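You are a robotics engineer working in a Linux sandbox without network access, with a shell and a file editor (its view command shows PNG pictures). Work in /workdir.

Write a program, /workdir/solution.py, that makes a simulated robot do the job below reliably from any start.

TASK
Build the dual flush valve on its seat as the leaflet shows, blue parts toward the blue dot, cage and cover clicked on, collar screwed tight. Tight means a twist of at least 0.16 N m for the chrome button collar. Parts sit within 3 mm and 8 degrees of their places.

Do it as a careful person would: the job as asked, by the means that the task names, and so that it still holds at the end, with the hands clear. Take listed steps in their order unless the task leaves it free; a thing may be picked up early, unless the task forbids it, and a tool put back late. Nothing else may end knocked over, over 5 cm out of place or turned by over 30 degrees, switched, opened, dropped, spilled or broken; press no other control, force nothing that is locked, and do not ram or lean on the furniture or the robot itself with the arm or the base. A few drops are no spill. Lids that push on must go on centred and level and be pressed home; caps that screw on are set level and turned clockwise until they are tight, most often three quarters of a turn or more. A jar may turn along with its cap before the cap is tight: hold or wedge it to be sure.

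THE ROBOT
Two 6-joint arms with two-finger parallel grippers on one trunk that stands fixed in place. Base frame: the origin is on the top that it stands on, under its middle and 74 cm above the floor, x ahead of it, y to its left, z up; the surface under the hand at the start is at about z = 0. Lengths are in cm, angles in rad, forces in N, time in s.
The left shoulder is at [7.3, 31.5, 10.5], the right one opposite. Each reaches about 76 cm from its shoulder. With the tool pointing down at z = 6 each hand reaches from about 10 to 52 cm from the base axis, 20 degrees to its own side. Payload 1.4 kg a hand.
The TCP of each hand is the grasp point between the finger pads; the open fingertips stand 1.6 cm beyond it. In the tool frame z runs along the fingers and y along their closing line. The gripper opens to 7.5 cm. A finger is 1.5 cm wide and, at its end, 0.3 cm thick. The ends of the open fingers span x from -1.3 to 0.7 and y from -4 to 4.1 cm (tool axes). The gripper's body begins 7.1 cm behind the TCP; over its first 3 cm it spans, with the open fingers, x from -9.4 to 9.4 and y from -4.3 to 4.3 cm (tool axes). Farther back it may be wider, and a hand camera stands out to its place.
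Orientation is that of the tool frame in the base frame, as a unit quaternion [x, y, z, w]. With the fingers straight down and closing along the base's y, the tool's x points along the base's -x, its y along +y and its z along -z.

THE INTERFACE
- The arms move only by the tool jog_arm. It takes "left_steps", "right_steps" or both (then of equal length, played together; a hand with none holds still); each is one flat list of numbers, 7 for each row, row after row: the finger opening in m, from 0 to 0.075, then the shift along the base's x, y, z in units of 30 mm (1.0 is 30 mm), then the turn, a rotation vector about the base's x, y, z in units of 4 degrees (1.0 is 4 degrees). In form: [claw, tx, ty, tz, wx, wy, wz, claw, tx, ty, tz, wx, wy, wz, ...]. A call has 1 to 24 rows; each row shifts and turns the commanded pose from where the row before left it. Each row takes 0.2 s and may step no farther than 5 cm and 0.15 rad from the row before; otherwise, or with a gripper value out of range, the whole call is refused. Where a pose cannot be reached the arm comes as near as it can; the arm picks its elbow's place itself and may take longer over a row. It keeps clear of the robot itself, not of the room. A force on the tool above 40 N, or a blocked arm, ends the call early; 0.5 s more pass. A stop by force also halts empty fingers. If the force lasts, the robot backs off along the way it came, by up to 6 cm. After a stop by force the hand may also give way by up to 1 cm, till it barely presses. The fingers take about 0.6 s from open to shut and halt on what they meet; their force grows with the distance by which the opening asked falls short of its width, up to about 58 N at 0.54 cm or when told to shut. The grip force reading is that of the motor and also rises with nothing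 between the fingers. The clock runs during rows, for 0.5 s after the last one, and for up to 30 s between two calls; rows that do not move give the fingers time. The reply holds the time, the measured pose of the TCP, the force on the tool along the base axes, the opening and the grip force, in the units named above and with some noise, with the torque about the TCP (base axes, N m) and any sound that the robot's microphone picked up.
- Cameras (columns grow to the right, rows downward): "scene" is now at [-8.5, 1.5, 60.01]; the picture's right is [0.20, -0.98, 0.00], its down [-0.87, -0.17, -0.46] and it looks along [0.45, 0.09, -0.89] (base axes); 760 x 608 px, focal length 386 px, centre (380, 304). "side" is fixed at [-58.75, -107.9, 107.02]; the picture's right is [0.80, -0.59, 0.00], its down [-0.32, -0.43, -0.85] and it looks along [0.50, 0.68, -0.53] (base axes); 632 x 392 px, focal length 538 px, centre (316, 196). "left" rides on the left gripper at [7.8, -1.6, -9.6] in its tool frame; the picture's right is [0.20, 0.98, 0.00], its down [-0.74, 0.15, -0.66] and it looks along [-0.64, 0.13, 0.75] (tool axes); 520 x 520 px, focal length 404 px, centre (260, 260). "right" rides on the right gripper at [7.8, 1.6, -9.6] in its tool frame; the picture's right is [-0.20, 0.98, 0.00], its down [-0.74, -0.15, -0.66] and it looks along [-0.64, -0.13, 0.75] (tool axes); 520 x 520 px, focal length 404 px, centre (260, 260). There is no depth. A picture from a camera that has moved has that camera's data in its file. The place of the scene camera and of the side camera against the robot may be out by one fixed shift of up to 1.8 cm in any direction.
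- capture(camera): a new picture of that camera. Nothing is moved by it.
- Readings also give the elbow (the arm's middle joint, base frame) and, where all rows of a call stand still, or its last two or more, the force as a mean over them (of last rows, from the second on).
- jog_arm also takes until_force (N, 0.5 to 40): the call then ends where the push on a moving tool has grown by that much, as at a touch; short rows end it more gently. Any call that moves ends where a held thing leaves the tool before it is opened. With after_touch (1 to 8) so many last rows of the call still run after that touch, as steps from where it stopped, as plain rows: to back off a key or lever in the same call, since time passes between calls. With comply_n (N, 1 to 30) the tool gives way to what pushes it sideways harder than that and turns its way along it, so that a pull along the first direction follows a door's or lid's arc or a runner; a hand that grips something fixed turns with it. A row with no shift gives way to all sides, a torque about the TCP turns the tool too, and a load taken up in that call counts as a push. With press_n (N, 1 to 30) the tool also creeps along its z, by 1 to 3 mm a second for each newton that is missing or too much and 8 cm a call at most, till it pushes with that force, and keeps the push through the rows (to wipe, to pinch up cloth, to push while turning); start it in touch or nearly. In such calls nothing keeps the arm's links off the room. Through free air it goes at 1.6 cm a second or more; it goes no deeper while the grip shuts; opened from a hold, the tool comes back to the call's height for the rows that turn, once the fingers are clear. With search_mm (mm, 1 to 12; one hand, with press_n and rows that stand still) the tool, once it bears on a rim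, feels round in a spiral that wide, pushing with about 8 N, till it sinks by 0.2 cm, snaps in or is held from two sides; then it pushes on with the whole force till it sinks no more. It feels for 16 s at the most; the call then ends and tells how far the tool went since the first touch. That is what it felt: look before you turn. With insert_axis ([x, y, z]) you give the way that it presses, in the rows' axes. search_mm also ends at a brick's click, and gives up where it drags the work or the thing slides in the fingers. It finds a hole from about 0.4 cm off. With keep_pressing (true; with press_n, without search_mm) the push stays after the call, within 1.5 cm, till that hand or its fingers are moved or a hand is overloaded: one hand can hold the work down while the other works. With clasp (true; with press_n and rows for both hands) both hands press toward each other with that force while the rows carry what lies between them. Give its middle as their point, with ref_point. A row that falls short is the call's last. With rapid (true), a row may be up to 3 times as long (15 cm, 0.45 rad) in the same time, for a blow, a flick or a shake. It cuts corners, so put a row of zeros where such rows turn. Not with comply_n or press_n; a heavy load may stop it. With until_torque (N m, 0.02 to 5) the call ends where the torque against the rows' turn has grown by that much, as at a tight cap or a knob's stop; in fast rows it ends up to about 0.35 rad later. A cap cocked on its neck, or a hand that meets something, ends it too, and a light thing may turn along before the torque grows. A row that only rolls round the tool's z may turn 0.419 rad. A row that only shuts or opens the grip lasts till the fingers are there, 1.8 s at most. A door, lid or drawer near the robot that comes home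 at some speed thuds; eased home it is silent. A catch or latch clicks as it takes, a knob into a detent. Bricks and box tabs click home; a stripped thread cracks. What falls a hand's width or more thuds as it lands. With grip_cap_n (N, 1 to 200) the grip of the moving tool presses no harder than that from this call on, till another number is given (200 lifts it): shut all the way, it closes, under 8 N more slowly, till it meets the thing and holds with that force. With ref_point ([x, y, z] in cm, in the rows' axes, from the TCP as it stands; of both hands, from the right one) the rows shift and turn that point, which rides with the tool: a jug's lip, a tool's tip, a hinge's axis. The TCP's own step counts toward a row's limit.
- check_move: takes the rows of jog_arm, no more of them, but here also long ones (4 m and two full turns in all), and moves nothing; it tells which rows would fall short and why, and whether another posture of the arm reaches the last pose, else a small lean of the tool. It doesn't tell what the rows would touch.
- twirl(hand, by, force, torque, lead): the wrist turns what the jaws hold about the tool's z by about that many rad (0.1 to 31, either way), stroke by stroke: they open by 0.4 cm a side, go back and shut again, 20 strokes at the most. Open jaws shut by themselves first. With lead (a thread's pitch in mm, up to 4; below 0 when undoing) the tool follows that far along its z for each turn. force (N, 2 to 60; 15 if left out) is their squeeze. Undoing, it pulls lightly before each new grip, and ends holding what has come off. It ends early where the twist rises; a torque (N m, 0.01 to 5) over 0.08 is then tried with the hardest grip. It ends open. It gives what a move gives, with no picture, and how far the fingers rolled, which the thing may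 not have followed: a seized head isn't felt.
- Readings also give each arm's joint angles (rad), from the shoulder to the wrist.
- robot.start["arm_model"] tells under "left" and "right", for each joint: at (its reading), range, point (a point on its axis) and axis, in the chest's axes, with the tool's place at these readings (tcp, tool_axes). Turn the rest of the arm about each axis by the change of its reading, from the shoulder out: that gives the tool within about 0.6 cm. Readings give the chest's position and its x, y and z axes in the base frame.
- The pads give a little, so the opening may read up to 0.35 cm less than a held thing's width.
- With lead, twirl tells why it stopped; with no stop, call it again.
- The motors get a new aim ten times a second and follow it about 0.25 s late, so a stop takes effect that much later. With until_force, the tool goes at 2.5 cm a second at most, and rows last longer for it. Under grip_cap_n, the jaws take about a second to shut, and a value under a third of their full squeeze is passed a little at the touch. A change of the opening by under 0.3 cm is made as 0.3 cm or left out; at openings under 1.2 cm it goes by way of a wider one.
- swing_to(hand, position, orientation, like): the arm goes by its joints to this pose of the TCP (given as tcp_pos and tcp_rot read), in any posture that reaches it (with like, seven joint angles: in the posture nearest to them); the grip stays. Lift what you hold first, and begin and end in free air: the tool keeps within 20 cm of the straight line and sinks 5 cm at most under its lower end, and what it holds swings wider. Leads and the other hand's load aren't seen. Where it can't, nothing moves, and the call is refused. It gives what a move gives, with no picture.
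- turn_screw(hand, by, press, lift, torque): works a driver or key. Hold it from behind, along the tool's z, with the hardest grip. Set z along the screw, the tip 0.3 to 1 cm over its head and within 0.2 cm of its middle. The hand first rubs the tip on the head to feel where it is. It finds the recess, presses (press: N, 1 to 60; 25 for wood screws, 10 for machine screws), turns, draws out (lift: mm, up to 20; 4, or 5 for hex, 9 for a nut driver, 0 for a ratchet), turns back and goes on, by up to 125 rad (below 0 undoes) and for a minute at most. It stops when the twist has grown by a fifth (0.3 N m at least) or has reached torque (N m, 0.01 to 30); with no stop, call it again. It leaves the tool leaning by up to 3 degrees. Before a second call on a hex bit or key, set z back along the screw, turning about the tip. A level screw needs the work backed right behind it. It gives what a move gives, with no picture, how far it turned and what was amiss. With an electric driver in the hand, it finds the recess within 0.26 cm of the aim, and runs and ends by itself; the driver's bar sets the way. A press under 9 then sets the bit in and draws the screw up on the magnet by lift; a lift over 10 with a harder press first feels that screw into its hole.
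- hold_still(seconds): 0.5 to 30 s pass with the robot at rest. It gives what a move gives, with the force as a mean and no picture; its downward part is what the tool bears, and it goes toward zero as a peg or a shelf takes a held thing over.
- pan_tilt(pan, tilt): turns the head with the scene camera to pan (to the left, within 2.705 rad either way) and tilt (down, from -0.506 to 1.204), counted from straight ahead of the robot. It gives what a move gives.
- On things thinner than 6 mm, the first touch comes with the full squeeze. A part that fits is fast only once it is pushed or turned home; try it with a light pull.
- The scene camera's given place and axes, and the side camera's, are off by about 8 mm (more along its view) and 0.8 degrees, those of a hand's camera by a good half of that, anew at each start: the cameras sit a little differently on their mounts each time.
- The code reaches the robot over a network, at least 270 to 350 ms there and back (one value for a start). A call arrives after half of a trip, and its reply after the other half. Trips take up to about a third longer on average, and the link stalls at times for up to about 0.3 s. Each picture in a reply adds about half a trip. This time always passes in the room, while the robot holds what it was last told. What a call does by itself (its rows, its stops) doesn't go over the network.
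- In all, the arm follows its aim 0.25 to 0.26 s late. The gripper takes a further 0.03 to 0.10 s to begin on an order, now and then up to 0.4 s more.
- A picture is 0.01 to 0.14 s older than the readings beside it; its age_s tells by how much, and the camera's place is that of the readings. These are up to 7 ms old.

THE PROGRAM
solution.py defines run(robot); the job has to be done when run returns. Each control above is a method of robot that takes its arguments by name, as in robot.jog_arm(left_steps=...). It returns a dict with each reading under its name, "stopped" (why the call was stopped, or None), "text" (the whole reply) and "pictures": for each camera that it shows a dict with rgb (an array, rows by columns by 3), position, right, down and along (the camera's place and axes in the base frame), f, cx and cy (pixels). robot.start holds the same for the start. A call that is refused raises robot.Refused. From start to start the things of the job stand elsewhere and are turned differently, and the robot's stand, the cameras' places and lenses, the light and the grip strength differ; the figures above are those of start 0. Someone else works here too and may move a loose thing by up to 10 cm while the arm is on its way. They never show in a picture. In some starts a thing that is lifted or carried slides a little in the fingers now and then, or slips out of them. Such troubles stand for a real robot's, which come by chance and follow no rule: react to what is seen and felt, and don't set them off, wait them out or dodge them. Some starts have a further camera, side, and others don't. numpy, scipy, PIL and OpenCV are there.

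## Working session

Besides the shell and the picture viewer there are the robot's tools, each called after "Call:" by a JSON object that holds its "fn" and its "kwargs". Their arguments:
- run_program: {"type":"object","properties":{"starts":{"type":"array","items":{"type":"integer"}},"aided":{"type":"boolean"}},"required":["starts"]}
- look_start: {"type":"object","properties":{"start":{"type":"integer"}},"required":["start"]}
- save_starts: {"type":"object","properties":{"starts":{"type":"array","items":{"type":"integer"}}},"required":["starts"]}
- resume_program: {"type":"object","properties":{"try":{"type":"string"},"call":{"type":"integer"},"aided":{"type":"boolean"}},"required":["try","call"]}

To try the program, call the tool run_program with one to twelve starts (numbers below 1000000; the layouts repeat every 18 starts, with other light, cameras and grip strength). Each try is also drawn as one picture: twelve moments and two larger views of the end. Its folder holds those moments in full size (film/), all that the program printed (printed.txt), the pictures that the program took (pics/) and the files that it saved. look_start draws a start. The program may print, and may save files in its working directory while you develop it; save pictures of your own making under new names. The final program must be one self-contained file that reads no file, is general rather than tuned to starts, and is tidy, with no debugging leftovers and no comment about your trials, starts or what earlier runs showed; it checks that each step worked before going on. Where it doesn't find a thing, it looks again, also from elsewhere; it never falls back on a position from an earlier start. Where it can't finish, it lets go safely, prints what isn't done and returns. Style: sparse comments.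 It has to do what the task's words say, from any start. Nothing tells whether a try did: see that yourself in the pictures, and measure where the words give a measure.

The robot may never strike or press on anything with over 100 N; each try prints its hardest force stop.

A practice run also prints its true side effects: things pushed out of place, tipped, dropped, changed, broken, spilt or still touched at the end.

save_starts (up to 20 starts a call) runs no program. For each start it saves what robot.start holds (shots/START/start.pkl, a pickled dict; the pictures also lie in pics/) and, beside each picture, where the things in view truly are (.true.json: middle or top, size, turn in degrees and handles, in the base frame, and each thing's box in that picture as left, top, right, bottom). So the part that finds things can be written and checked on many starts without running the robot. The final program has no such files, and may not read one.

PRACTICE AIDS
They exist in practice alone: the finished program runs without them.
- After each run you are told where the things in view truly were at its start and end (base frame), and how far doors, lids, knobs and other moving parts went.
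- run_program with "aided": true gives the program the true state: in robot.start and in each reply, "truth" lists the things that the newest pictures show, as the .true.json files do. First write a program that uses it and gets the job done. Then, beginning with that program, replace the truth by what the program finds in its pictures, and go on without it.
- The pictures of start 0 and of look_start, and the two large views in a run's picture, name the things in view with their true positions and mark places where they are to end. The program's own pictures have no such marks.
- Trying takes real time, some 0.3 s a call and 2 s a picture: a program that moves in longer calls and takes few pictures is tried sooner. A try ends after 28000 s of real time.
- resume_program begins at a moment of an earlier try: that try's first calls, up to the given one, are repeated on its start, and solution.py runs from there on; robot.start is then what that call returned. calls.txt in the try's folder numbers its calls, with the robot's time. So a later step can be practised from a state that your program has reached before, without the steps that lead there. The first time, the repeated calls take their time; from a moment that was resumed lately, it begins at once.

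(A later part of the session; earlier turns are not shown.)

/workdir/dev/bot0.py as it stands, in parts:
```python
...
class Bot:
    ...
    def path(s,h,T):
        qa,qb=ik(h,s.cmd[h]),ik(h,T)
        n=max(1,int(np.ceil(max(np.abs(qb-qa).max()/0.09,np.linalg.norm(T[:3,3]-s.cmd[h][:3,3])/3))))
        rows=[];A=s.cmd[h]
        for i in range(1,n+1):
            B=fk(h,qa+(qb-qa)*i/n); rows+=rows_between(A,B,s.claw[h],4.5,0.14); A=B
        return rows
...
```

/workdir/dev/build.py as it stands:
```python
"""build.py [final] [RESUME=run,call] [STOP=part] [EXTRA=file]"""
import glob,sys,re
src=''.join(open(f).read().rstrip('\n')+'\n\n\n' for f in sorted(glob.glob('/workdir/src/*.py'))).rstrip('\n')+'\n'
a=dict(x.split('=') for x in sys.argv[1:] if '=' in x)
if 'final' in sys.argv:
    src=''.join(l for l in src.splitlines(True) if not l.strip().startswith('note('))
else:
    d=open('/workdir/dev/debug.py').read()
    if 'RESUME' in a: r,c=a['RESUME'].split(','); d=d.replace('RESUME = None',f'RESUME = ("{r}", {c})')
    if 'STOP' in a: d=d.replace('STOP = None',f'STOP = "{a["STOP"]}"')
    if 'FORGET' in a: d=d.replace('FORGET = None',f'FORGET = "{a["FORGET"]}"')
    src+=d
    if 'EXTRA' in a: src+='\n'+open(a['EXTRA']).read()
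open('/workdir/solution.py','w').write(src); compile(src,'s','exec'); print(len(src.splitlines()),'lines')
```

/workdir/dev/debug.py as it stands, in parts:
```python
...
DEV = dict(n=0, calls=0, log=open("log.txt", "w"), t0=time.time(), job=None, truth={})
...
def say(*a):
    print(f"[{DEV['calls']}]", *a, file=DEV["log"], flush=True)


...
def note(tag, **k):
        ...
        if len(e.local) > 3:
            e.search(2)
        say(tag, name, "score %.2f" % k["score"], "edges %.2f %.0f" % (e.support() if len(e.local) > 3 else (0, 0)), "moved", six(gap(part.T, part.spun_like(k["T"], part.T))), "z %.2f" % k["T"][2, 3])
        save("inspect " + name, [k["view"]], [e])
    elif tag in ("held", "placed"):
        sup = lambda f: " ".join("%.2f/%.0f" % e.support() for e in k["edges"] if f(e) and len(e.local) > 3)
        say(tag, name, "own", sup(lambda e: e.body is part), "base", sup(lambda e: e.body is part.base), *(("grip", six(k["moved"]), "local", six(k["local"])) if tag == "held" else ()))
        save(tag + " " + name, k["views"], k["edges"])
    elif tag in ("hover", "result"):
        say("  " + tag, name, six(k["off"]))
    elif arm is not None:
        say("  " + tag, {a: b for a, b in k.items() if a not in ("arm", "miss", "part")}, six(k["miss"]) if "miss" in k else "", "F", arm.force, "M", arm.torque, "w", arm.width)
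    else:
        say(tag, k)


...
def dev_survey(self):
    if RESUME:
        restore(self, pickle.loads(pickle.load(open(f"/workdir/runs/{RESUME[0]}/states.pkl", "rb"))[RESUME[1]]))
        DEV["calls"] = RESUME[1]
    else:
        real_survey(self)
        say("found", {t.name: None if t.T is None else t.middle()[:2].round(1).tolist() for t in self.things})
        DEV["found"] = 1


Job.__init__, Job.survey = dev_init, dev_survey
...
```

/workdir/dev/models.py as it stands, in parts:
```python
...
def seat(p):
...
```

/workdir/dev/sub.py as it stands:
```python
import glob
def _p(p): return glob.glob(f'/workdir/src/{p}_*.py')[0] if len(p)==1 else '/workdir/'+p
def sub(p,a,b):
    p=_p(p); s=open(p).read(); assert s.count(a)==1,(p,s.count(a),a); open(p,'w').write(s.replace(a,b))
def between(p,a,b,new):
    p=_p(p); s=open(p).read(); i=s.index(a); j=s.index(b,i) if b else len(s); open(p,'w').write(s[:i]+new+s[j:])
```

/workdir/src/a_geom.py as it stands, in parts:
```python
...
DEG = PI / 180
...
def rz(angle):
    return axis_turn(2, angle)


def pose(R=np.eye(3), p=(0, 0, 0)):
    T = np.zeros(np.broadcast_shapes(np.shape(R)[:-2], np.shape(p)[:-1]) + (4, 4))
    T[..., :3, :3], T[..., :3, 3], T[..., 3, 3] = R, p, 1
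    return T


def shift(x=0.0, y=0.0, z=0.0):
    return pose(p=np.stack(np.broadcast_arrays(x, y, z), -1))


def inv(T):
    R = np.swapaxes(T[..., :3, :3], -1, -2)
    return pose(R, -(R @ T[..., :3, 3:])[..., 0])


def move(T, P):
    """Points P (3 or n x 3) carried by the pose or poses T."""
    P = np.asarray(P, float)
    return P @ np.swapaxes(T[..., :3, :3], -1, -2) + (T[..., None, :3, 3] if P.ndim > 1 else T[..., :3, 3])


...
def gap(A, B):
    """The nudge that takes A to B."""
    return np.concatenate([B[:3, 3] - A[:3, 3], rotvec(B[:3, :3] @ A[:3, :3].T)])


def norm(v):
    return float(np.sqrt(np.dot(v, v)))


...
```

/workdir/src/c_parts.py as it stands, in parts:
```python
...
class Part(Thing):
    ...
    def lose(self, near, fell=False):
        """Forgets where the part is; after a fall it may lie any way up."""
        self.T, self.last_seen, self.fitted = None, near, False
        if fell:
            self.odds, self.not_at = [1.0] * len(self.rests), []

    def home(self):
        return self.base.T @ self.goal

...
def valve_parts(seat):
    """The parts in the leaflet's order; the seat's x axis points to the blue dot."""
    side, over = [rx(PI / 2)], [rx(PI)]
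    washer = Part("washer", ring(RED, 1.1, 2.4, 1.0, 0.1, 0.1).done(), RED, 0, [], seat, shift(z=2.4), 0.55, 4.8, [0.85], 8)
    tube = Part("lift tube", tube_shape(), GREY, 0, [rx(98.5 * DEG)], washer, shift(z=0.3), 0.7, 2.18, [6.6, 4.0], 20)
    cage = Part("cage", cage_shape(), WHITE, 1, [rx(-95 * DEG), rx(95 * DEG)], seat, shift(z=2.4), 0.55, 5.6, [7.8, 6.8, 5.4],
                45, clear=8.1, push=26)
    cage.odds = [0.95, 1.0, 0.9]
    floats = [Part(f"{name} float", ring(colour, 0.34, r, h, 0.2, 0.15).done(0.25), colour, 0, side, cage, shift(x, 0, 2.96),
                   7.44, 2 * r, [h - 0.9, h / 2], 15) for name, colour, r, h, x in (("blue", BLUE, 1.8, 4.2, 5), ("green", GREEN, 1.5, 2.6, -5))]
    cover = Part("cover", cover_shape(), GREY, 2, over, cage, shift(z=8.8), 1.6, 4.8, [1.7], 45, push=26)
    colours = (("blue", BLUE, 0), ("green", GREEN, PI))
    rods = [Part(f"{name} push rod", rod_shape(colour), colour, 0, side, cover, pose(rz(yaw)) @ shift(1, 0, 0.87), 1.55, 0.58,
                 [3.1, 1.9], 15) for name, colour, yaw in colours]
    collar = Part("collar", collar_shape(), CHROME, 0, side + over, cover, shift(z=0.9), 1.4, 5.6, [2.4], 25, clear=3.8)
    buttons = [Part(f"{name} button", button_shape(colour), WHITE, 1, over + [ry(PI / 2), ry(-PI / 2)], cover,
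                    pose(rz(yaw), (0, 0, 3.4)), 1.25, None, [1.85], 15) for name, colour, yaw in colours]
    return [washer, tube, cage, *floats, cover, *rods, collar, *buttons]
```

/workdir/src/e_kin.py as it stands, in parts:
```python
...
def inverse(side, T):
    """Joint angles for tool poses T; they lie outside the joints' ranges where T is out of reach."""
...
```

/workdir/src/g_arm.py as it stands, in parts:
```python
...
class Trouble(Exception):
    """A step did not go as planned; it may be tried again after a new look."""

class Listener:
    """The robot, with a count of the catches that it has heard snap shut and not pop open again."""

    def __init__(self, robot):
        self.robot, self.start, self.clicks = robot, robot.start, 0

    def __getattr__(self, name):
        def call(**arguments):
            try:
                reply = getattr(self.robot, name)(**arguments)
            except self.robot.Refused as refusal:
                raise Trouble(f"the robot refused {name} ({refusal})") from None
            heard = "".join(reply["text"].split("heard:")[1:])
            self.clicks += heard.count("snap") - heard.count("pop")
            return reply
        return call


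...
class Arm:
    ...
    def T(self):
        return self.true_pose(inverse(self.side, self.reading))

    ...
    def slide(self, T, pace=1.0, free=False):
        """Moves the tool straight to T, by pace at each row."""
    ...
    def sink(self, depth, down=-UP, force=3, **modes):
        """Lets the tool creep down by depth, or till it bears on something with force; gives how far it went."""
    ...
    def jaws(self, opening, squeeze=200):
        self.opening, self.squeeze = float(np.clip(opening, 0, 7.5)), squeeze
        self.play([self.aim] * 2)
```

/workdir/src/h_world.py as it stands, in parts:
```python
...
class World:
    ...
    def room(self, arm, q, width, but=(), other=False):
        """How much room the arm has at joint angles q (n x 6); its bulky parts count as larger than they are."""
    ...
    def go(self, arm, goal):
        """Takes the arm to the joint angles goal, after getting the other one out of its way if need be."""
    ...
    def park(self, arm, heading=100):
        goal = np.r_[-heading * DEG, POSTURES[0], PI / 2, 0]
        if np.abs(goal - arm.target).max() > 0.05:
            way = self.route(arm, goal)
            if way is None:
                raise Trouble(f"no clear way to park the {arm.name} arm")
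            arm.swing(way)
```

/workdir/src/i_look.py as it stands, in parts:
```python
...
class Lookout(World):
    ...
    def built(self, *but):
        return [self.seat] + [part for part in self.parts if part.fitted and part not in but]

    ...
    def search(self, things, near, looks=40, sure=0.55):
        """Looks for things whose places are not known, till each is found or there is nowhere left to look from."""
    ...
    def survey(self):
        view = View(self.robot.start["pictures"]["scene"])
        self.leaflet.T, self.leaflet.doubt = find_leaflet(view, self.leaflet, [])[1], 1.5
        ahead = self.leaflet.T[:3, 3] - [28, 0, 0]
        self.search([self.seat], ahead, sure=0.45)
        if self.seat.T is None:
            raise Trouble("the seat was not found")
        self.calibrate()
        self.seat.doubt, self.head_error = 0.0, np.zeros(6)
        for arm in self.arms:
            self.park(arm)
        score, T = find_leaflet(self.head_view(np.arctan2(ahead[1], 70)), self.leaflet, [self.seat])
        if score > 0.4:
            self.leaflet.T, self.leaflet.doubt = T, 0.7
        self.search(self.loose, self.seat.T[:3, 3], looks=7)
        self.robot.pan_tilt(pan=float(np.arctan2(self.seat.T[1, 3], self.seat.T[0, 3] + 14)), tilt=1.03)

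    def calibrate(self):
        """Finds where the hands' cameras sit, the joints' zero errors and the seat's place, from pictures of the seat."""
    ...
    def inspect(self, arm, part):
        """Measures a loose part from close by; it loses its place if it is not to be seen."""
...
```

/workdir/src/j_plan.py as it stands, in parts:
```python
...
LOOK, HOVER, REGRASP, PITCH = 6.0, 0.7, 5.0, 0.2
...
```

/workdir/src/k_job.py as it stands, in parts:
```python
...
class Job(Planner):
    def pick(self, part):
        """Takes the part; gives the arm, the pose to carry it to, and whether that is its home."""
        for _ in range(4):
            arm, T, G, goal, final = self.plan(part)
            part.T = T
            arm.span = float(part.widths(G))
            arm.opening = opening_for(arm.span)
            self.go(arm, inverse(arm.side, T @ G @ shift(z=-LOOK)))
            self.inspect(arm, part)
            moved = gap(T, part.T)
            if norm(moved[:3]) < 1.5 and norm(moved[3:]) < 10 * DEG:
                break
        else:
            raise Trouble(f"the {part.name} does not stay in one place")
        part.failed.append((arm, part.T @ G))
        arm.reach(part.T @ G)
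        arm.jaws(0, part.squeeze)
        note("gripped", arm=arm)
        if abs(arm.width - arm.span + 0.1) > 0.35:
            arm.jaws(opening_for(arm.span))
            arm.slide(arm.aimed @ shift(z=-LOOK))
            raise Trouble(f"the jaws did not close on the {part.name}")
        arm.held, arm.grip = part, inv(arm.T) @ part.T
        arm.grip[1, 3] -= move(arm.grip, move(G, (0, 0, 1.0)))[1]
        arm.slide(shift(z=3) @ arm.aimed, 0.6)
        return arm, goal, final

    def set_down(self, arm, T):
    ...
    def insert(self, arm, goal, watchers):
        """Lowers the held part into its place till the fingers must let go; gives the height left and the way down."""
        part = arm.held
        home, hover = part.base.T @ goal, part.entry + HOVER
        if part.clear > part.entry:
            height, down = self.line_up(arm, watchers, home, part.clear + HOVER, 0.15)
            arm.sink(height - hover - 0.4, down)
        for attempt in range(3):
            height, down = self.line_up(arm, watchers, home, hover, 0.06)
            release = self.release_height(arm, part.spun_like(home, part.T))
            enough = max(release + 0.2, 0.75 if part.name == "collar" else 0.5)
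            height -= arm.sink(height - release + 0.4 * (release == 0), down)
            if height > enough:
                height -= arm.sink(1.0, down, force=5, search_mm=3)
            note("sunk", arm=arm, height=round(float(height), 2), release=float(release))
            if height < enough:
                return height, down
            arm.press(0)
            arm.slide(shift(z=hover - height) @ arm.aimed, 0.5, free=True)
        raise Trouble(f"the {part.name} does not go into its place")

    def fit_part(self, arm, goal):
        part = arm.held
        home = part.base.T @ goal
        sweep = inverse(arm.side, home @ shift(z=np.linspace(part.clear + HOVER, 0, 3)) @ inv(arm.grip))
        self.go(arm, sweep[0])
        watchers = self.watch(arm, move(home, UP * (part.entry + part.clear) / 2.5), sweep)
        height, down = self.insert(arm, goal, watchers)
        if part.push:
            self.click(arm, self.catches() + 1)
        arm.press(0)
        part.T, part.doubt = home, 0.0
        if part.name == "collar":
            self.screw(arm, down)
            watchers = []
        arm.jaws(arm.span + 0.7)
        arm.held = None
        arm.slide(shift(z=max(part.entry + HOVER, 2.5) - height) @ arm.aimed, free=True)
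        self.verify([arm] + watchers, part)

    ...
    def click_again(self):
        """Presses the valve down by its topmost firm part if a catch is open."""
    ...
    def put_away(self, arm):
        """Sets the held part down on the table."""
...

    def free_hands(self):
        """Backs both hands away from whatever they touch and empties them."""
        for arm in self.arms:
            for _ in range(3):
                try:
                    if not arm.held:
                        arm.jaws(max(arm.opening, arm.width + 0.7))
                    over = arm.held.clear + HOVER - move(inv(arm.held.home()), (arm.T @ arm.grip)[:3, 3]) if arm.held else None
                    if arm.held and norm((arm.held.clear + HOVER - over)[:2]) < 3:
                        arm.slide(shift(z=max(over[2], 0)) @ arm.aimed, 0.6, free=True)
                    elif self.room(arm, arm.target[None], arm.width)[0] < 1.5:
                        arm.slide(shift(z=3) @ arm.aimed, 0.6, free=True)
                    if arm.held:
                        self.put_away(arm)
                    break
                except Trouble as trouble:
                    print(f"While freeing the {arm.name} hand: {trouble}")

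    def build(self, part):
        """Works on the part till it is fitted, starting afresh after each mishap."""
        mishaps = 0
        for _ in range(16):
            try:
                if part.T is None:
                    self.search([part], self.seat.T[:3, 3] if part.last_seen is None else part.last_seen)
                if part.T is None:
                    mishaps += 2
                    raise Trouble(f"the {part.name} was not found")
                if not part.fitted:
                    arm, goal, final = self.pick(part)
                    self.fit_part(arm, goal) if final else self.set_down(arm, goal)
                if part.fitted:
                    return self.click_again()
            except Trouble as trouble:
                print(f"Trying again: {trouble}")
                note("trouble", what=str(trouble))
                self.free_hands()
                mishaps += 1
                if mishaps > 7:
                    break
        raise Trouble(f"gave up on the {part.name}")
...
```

View /workdir/runs/039_start0/film.png

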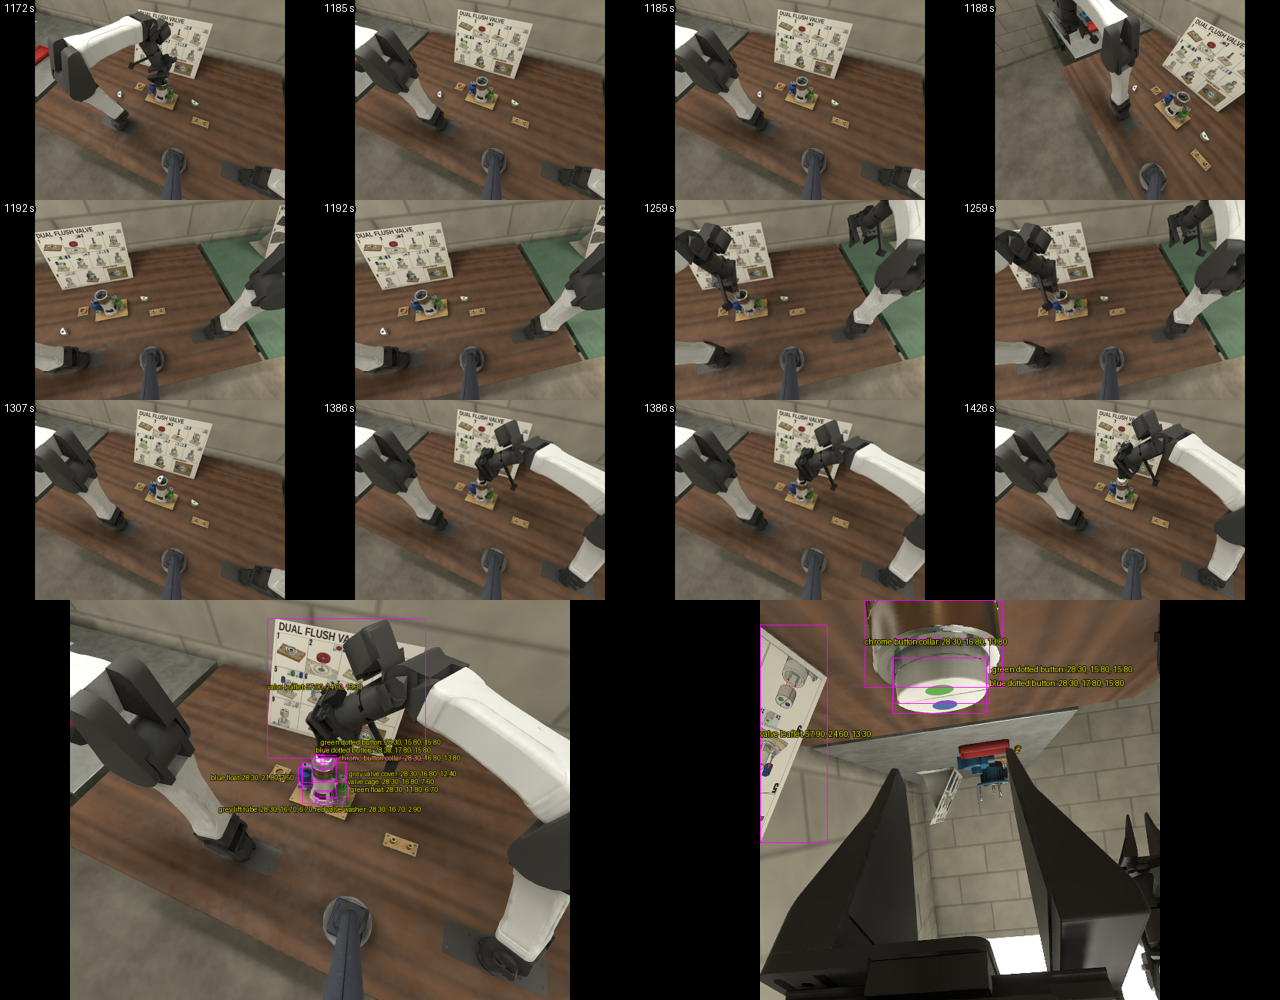

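```bash
cd /workdir && python3 dev/cat.py 039_start0 551 584 603 609; cat dev/cat.py
```

```text
import sys,glob,cv2,numpy as np
run=sys.argv[1]; ims=[]
for c in sys.argv[2:]:
    for f in sorted(glob.glob(f'/workdir/runs/{run}/o{int(c):04d}_*.jpg')): ims.append(cv2.imread(f))
tiles=[]
for im in ims: tiles+=[im[:,k:k+780] for k in range(0,im.shape[1],780)]
while len(tiles)%2: tiles.append(np.zeros_like(tiles[0]))
cv2.imwrite('/workdir/v/a.jpg',np.vstack([np.hstack(tiles[k:k+2]) for k in range(0,len(tiles),2)]),[cv2.IMWRITE_JPEG_QUALITY,85])
```

View /workdir/v/a.jpg

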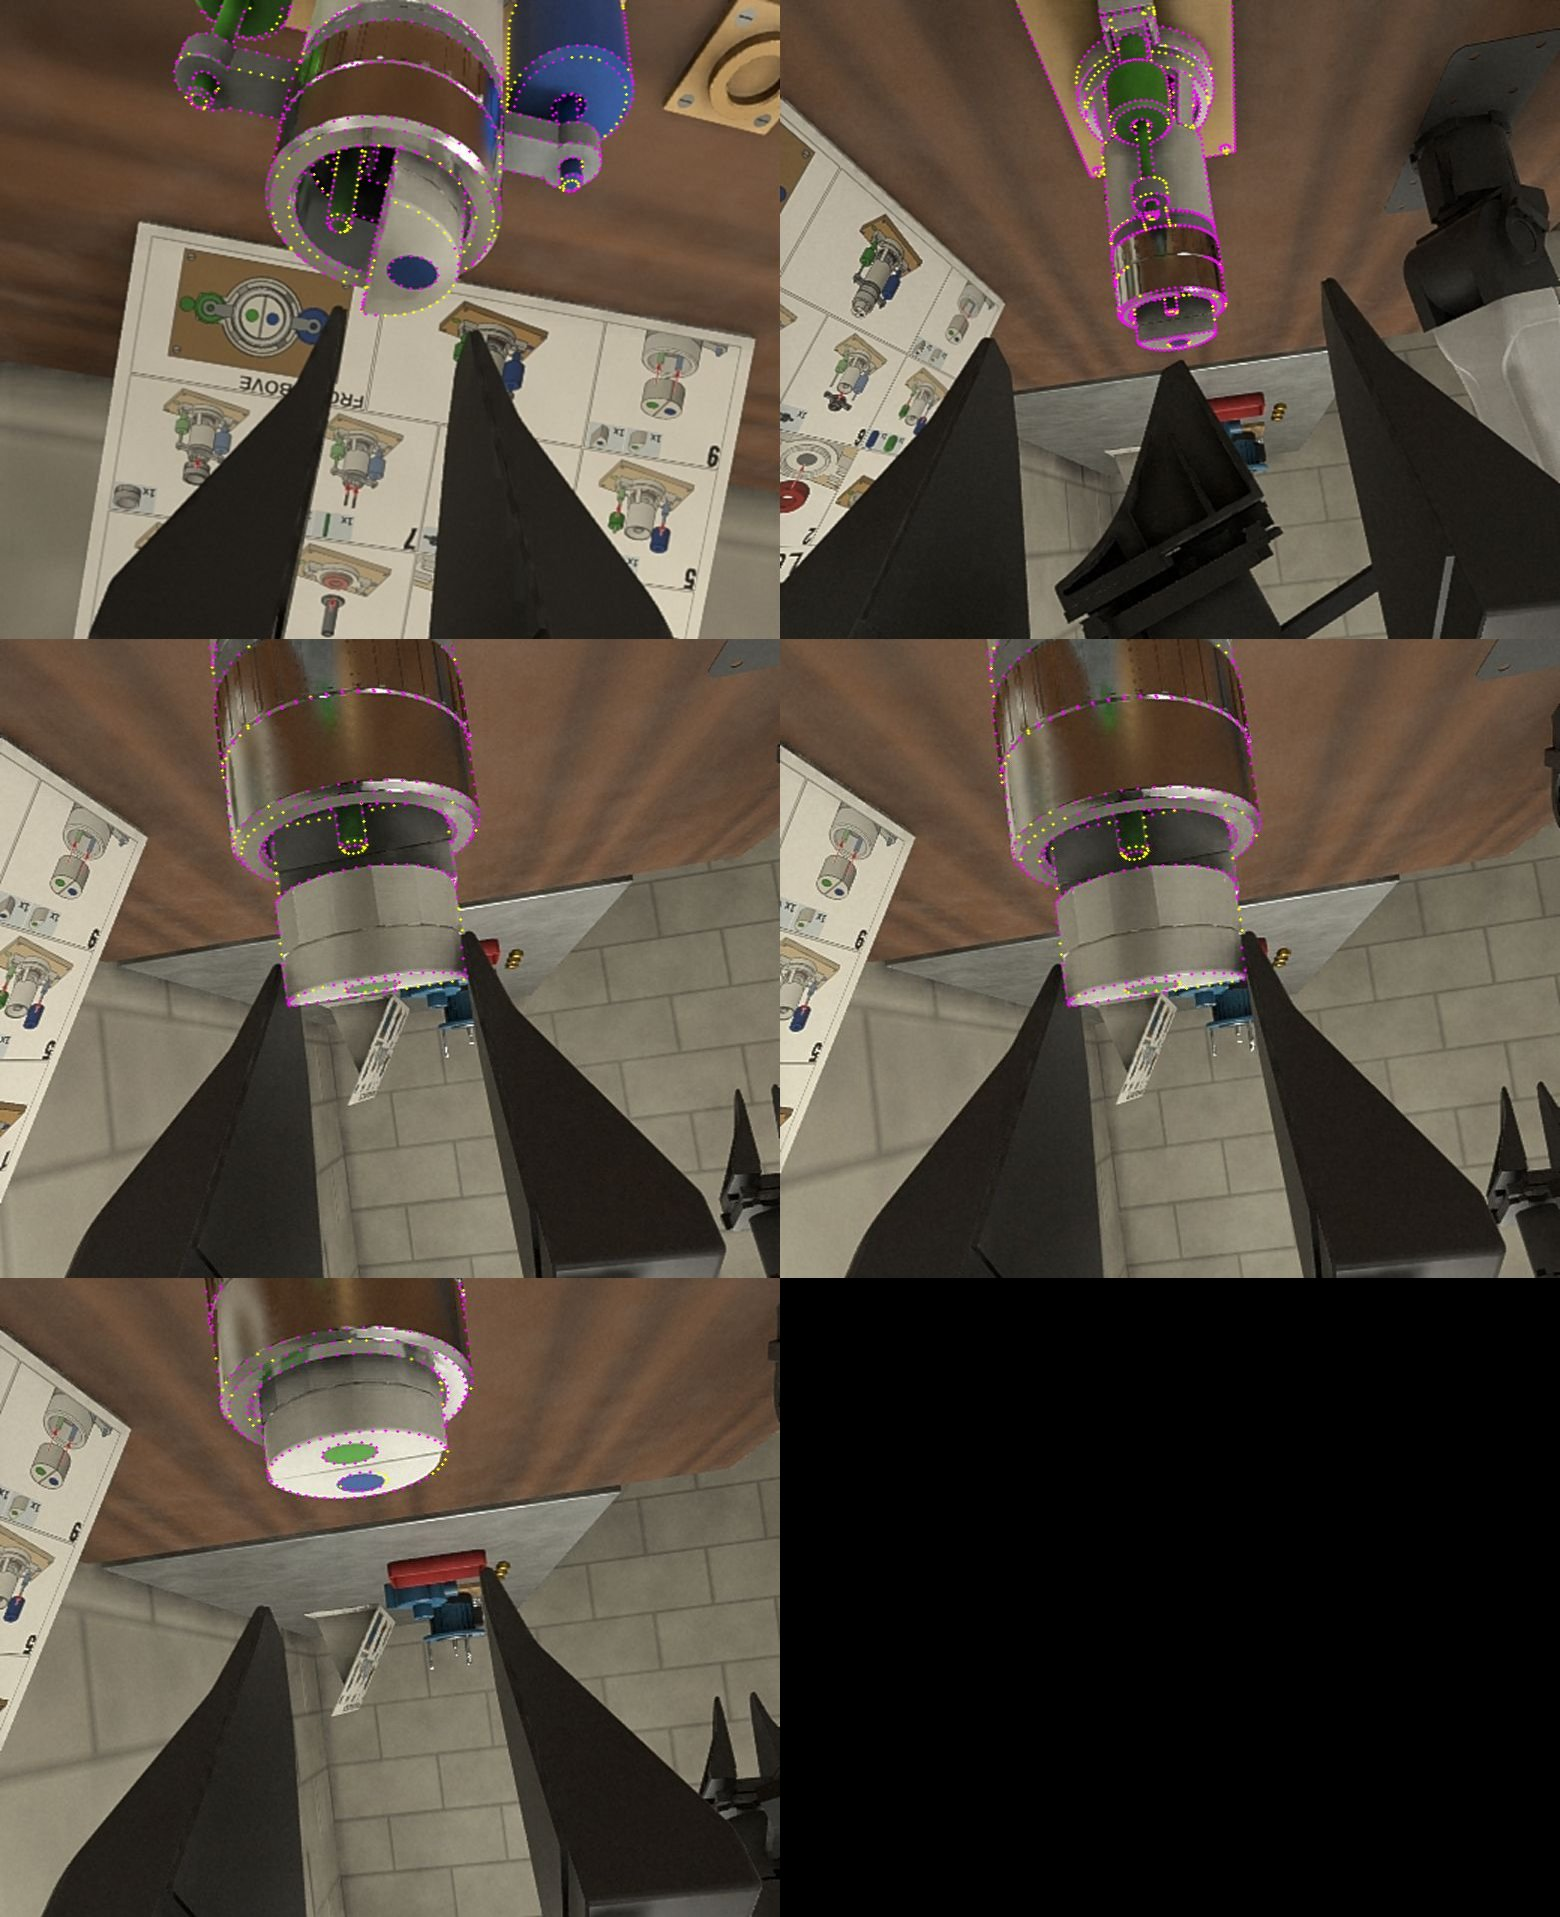

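```bash
cd /workdir && python3 - <<'EOF'
import sys; sys.path.insert(0,'/workdir/dev')
from sub import *
sub('c','''pose(rz(yaw), (0, 0, 3.4)), 1.25, None, [1.85], 15) for name, colour, yaw in colours]''','''pose(rz(yaw), (0, 0, 3.47)), 1.2, None, [1.85], 15, clear=2.2 * (yaw > 0)) for name, colour, yaw in colours]''')
sub('k','''        home, hover = part.base.T @ goal, part.entry + HOVER
        if part.clear > part.entry:
            height, down''','''        home, hover = part.base.T @ goal, part.clear + HOVER
        if part.clear > part.entry + 1.5:
            hover = part.entry + HOVER
            height, down''')
sub('k','''        arm.slide(shift(z=max(part.entry + HOVER, 2.5) - height) @ arm.aimed, free=True)''','''        arm.slide(shift(z=max(part.entry + HOVER, 2.5) - height) @ arm.aimed, free=True)''')
sub('k','''            self.go(arm, inverse(arm.side, T @ G @ shift(z=-LOOK)))
            self.inspect(arm, part)
            moved = gap(T, part.T)
            if norm(moved[:3]) < 1.5 and norm(moved[3:]) < 10 * DEG:
                break
        else:
            raise Trouble(f"the {part.name} does not stay in one place")
        part.failed.append((arm, part.T @ G))
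''','''            part.failed.append((arm, T @ G))
            self.go(arm, inverse(arm.side, T @ G @ shift(z=-LOOK)))
            self.inspect(arm, part)
            moved = gap(T, part.T)
            if norm(moved[:3]) < 1.5 and norm(moved[3:]) < 10 * DEG:
                break
            part.failed.pop()
        else:
            raise Trouble(f"the {part.name} does not stay in one place")
''')
sub('k','''        arm.slide(shift(z=3) @ arm.aimed, 0.6)
        return arm, goal, final
''','''        self.lift(arm)
        return arm, goal, final

    def lift(self, arm):
        """Raises the hand a little, and far enough to draw a held part off the valve."""
        rise = 3.0
        if arm.held:
            x, y, z = move(inv(arm.held.home()), (arm.T @ arm.grip)[:3, 3])
            if np.hypot(x, y) < 2:
                rise = max(arm.held.clear + HOVER - z, 0.5)
        arm.slide(shift(z=rise) @ arm.aimed, 0.6)
''')
between('k','    def free_hands(self):',None,'''    def free_hands(self):
        """Backs both hands away from whatever they touch and empties them."""
        for arm in self.arms:
            for _ in range(3):
                try:
                    if not arm.held:
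                        arm.jaws(max(arm.opening, arm.width + 0.7))
                    if arm.held or self.room(arm, arm.target[None], arm.width)[0] < 1.5:
                        self.lift(arm)
                    if arm.held:
                        self.put_away(arm)
                    break
                except MISHAPS as mishap:
                    print(f"While freeing the {arm.name} hand: {mishap}")
                    note("trouble", what=mishap)

    def persist(self, step, what, tries=8):
        """Repeats a step till it reports that it is done, starting afresh after each mishap."""
        for _ in range(2 * tries):
            try:
                if step():
                    return
            except MISHAPS as mishap:
                print(f"Trying again: {mishap}")
                note("trouble", what=mishap)
                self.free_hands()
                tries -= 1
                if not tries:
                    break
        raise Trouble(f"gave up on {what}")

    def advance(self, part):
        """Takes the part one move nearer to its place; tells whether it is fitted."""
        if part.T is None:
            self.search([part], self.seat.T[:3, 3] if part.last_seen is None else part.last_seen)
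        if part.T is None:
            part.lose(part.last_seen, fell=True)
            raise Trouble(f"the {part.name} was not found")
        if not part.fitted:
            arm, goal, final = self.pick(part)
            (self.fit_part if final else self.set_down)(arm, goal)
        if part.fitted:
            self.click_again()
        return part.fitted

    def withdraw(self):
        """Lowers and lets go of whatever is still held, and takes both hands away."""
        for arm in self.arms:
            if arm.held:
                arm.sink(30, force=2)
                arm.jaws(arm.span + 0.9)
                arm.held = None
                self.lift(arm)
        for arm in self.arms:
            self.park(arm)
        return True


def run(robot):
    job = Job(robot)
    try:
        job.persist(job.survey, "the survey of the table", 3)
        for part in job.parts:
            note("begin", job=job, part=part)
            job.persist(lambda: job.advance(part), f"the {part.name}")
        print("The valve is built.")
    except Trouble as trouble:
        print(f"Stopped: {trouble}. Not fitted: {', '.join(p.name for p in job.parts if not p.fitted) or 'nothing'}.")
    try:
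        job.persist(job.withdraw, "parking the arms", 3)
    except Trouble as trouble:
        print(f"Stopped: {trouble}.")
''')
sub('g','''class Listener:''','''MISHAPS = (Trouble, ArithmeticError, LookupError, ValueError)


class Listener:''')
sub('i','''self.seat.T[0, 3] + 14)), tilt=1.03)
''','''self.seat.T[0, 3] + 14)), tilt=1.03)
        return True
''')
sub('dev/debug.py','''        DEV["found"] = 1
''','''        DEV["found"] = 1
    return True
''')
sub('dev/debug.py','''    elif tag in ("hover", "result"):''','''    elif tag == "trouble":
        say("TROUBLE", k["what"] if isinstance(k["what"], Trouble) else "\\n".join(l for l in traceback.format_exc().splitlines() if not l.strip().startswith(("~", "^")))[-900:])
    elif tag in ("hover", "result"):''')
EOF
python3 dev/build.py; cd dev; timeout 500 python3 t19.py 4 6 11 17 2>&1 | cut -c1-420
```

```text
2200 lines
4 [28.  8.] [16, 129, 1922, 136, 136, 384, 68, 68, 78, 420, 420]
wher:l 0.8+1.1 t5 | lube:l 0.0+0.0 t10 | cage:l 0.9+7.8 t-55 via1 | cage:l 0.4+0.4 t20 | boat:l 0.1+0.7 t15 | goat:l 0.1+0.2 t15 | cver:l 0.6+0.2 t15 | brod:l 0.2+0.2 t20 | grod:l 0.2+0.2 t20 | clar:r 0.5+2.5 t30 | bton:l 3.9+6.9 t-5 via1 | bton:l 0.6+1.2 t20 | gton:l 3.2+1.9 t15 | 11s
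6 [35. 23.] wher:l 0.7+1.1 t-0 | lube:l 0.5+0.0 t10 | cage:r 1.0+7.9 t-55 via1 | cage:l 0.3+0.5 t25 | boat:l 0.1+1.2 t15 | goat:l 0.1+0.5 t15 | cver:l 0.5+0.1 t15 | brod:l 0.2+0.2 t20 | grod:l 0.2+0.2 t20 | clar:l 0.2+2.0 t20 | bton:l 0.0+6.7 t-0 via1 | bton:l 0.7+0.8 t20 | gton:l 0.0+10.6 t-0 via1 | gton:l 2.6+2.9 t30 | 9s
11 [ 34. -30.] wher:r 0.7+1.1 t-0 | lube:r 0.1+0.1 t15 | cage:r 0.1+13.4 t105 via2 | cage:l 1.2+7.0 t-45 via1 | cage:r 0.2+0.3 t20 | boat:r 0.2+1.0 t20 | goat:r 0.0+0.7 t10 | cver:r 0.6+0.1 t15 | brod:r 0.2+0.2 t20 | grod:r 0.2+0.2 t20 | clar:r 0.4+2.0 t20 | bton:r 0.6+0.7 t20 | gton:r 0.1+14.0 t10 via1 | gton:r 4.7+4.1 t35 | 11s
17 [32. 21.] wher:l 1.1+1.6 t-10 | lube:l 0.0+0.0 t10 | cage:l 1.5+7.5 t-45 via1 | cage:l 0.3+0.8 t20 | boat:l 0.3+1.1 t10 | goat:l 0.1+0.3 t15 | cver:l 0.6+0.2 t15 | brod:l 0.2+0.2 t20 | grod:l 0.2+0.2 t20 | clar:l 0.2+2.1 t20 | 10s
```

Call:
{"fn": "run_program", "kwargs": {"starts": [19,20,22,24]}}

```text
start 19: the program ran to its end; ended at 2678 s after 1084 calls; force stops 0; side effects: none; picture: runs/040_start19/film.png
truly, at the start (base frame, cm): red valve washer middle [45.7, 23.4, 0.5], turned -30.0 degrees; grey lift tube middle [42.9, -26.7, 3.9], turned -148.0 degrees; blue float middle [30.4, 11.9, 2.1], turned -68.0 degrees; green float middle [16.8, -14.5, 1.3], turned -180.0 degrees; blue dotted button middle [31.3, 26.8, 1.1], turned 15.0 degrees; green dotted button middle [37.3, -44.9, 1.1], turned 162.0 degrees; valve cage middle [18.5, -47.2, 3.1], turned -4.0 degrees; grey valve cover middle [22.4, -2.0, 1.2], turned -92.0 degrees; chrome button collar middle [27.2, -22.2, 1.7], turned 109.0 degrees; valve leaflet middle [63.3, -16.0, 13.3], turned -92.0 degrees
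truly, at the end (base frame, cm): red valve washer middle [33.2, -8.2, 2.9], turned -85.0 degrees; grey lift tube middle [33.2, -8.2, 6.7], turned -106.0 degrees; blue float middle [33.3, -3.2, 7.5], turned -46.0 degrees; green float middle [33.3, -13.2, 6.7], turned -179.0 degrees; blue dotted button middle [33.2, -7.3, 15.8], turned 96.0 degrees; green push rod middle [33.3, -9.2, 14.0], turned -46.0 degrees; green dotted button middle [11.5, -53.5, 1.1], turned 104.0 degrees; valve cage middle [33.3, -8.2, 7.6], turned -90.0 degrees; grey valve cover middle [33.3, -8.2, 12.4], turned -90.0 degrees; chrome button collar middle [33.3, -8.2, 13.8], turned 125.0 degrees
Trying again: the cage is not where it was seen
Trying again: the jaws did not close on the green push rod
Trying again: the blue button does not sit right
Trying again: the green button does not go into its place
Trying again: the green button does not go into its place
Trying again: the green button does not go into its place
Trying again: the green button does not go into its place
Trying again: the green button does not go into its place
Trying again: the green button does not go into its place
Trying again: the green button does not go into its place
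Trying again: the green button does not go into its place
Stopped: gave up on the green button. Not fitted: green button.

start 20: the program ran to its end; ended at 349 s after 137 calls; force stops 0; side effects: none; picture: runs/040_start20/film.png
truly, at the start (base frame, cm): red valve washer middle [21.7, -11.9, 0.5], turned -60.0 degrees; grey lift tube middle [40.4, 26.6, 3.9], turned 131.0 degrees; blue float middle [34.4, 18.3, 2.1], turned -161.0 degrees; green float middle [47.6, -25.3, 1.3], turned -23.0 degrees; blue dotted button middle [25.2, 11.6, 1.1], turned 111.0 degrees; green dotted button middle [47.7, -9.5, 1.1], turned -178.0 degrees; valve cage middle [20.4, -43.2, 3.1], turned 108.0 degrees; grey valve cover middle [44.8, 13.5, 1.2], turned 109.0 degrees; chrome button collar middle [36.2, -19.9, 1.7], turned 6.0 degrees; valve leaflet middle [61.8, -4.5, 13.3], turned -91.0 degrees
truly, at the end (base frame, cm): red valve washer middle [33.3, -3.1, 2.9], turned -63.0 degrees; grey lift tube middle [33.2, -3.1, 6.7], turned 87.0 degrees; blue float middle [34.4, 18.3, 2.1], turned -161.0 degrees; green float middle [47.6, -25.3, 1.3], turned -23.0 degrees; blue push rod middle [27.3, -24.6, 2.5], turned -90.0 degrees; blue dotted button middle [25.2, 11.6, 1.1], turned 111.0 degrees; green push rod middle [27.3, -28.8, 2.5], turned -90.0 degrees; green dotted button middle [47.7, -9.5, 1.1], turned -178.0 degrees; valve cage middle [17.4, -12.8, 3.1], turned -166.0 degrees; grey valve cover middle [44.8, 13.5, 1.2], turned 109.0 degrees; chrome button collar middle [36.2, -19.9, 1.7], turned 6.0 degrees
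AttributeError: 'Edges' object has no attribute 'score'

start 22: the program ran to its end; ended at 727 s after 330 calls; force stops 0; side effects: none; picture: runs/040_start22/film.png
truly, at the start (base frame, cm): red valve washer middle [39.4, 15.2, 0.5], turned 16.0 degrees; grey lift tube middle [29.4, 29.9, 3.9], turned -75.0 degrees; blue float middle [36.9, 40.2, 2.1], turned 165.0 degrees; green float middle [37.9, -1.2, 1.3], turned -19.0 degrees; blue push rod middle [22.3, -14.6, 2.5], turned -90.0 degrees; blue dotted button middle [12.0, 20.7, 1.1], turned 13.0 degrees; green push rod middle [22.3, -18.8, 2.5], turned -90.0 degrees; green dotted button middle [14.7, -9.5, 1.1], turned 165.0 degrees; valve cage middle [33.3, -11.9, 3.1], turned -107.0 degrees; grey valve cover middle [9.9, 11.2, 1.2], turned -170.0 degrees; chrome button collar middle [28.6, -31.1, 1.7], turned 123.0 degrees; valve leaflet middle [56.7, -2.0, 13.3], turned -87.0 degrees
truly, at the end (base frame, cm): red valve washer middle [28.3, 6.8, 2.9], turned 64.0 degrees; grey lift tube middle [28.3, 6.9, 6.7], turned -114.0 degrees; blue float middle [28.4, 11.8, 7.5], turned 68.0 degrees; green float middle [28.3, 1.7, 6.7], turned -96.0 degrees; blue push rod middle [22.3, -14.6, 2.5], turned -90.0 degrees; blue dotted button middle [12.0, 20.7, 1.1], turned 13.0 degrees; green push rod middle [22.3, -18.8, 2.5], turned -90.0 degrees; green dotted button middle [14.7, -9.5, 1.1], turned 165.0 degrees; valve cage middle [28.3, 6.8, 7.6], turned -90.0 degrees; grey valve cover middle [28.3, 6.8, 12.4], turned -90.0 degrees; chrome button collar middle [28.6, -31.1, 1.7], turned 123.0 degrees; valve leaflet middle [56.7, -2.0, 13.3], turned -87.0 degrees
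AttributeError: 'Edges' object has no attribute 'score'

start 24: the program ran to its end; ended at 772 s after 356 calls; force stops 0; side effects: none; picture: runs/040_start24/film.png
truly, at the start (base frame, cm): red valve washer middle [29.0, 48.7, 0.5], turned 17.0 degrees; grey lift tube middle [16.5, 39.5, 3.9], turned 96.0 degrees; blue float middle [16.4, 18.9, 2.1], turned -40.0 degrees; green float middle [15.0, 13.1, 1.3], turned 179.0 degrees; blue dotted button middle [27.1, 42.1, 1.1], turned -93.0 degrees; green dotted button middle [10.8, 2.0, 1.1], turned 45.0 degrees; valve cage middle [15.8, -9.4, 3.1], turned 9.0 degrees; grey valve cover middle [48.0, 48.5, 1.2], turned -54.0 degrees; chrome button collar middle [41.8, -0.8, 1.7], turned 97.0 degrees
truly, at the end (base frame, cm): red valve washer middle [33.3, 21.8, 2.9], turned -42.0 degrees; grey lift tube middle [33.3, 21.8, 6.7], turned 38.0 degrees; blue float middle [33.3, 26.8, 7.5], turned 11.0 degrees; green float middle [33.3, 16.7, 6.7], turned 150.0 degrees; blue push rod middle [27.3, 0.4, 2.5], turned -90.0 degrees; blue dotted button middle [27.1, 42.1, 1.1], turned -93.0 degrees; green push rod middle [27.3, -3.8, 2.5], turned -90.0 degrees; green dotted button middle [10.8, 2.0, 1.1], turned 45.0 degrees; valve cage middle [33.3, 21.8, 7.6], turned -90.0 degrees; grey valve cover middle [33.3, 21.8, 12.4], turned -90.0 degrees; chrome button collar middle [41.8, -0.8, 1.7], turned 97.0 degrees; white water spreader middle [32.8, -72.9, 0.5], turned -90.0 degrees; valve leaflet middle [63.9, 19.1, 13.3], turned -88.0 degrees; grey nozzle strip middle [24.8, -85.9, 0.8], turned -90.0 degrees; blue nozzle strip middle [30.0, -85.9, 0.8], turned -90.0 degrees; blue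 nozzle strip middle [35.2, -85.9, 0.8], turned -90.0 degrees
Trying again: the blue push rod is not where it was seen
AttributeError: 'Edges' object has no attribute 'score'
```

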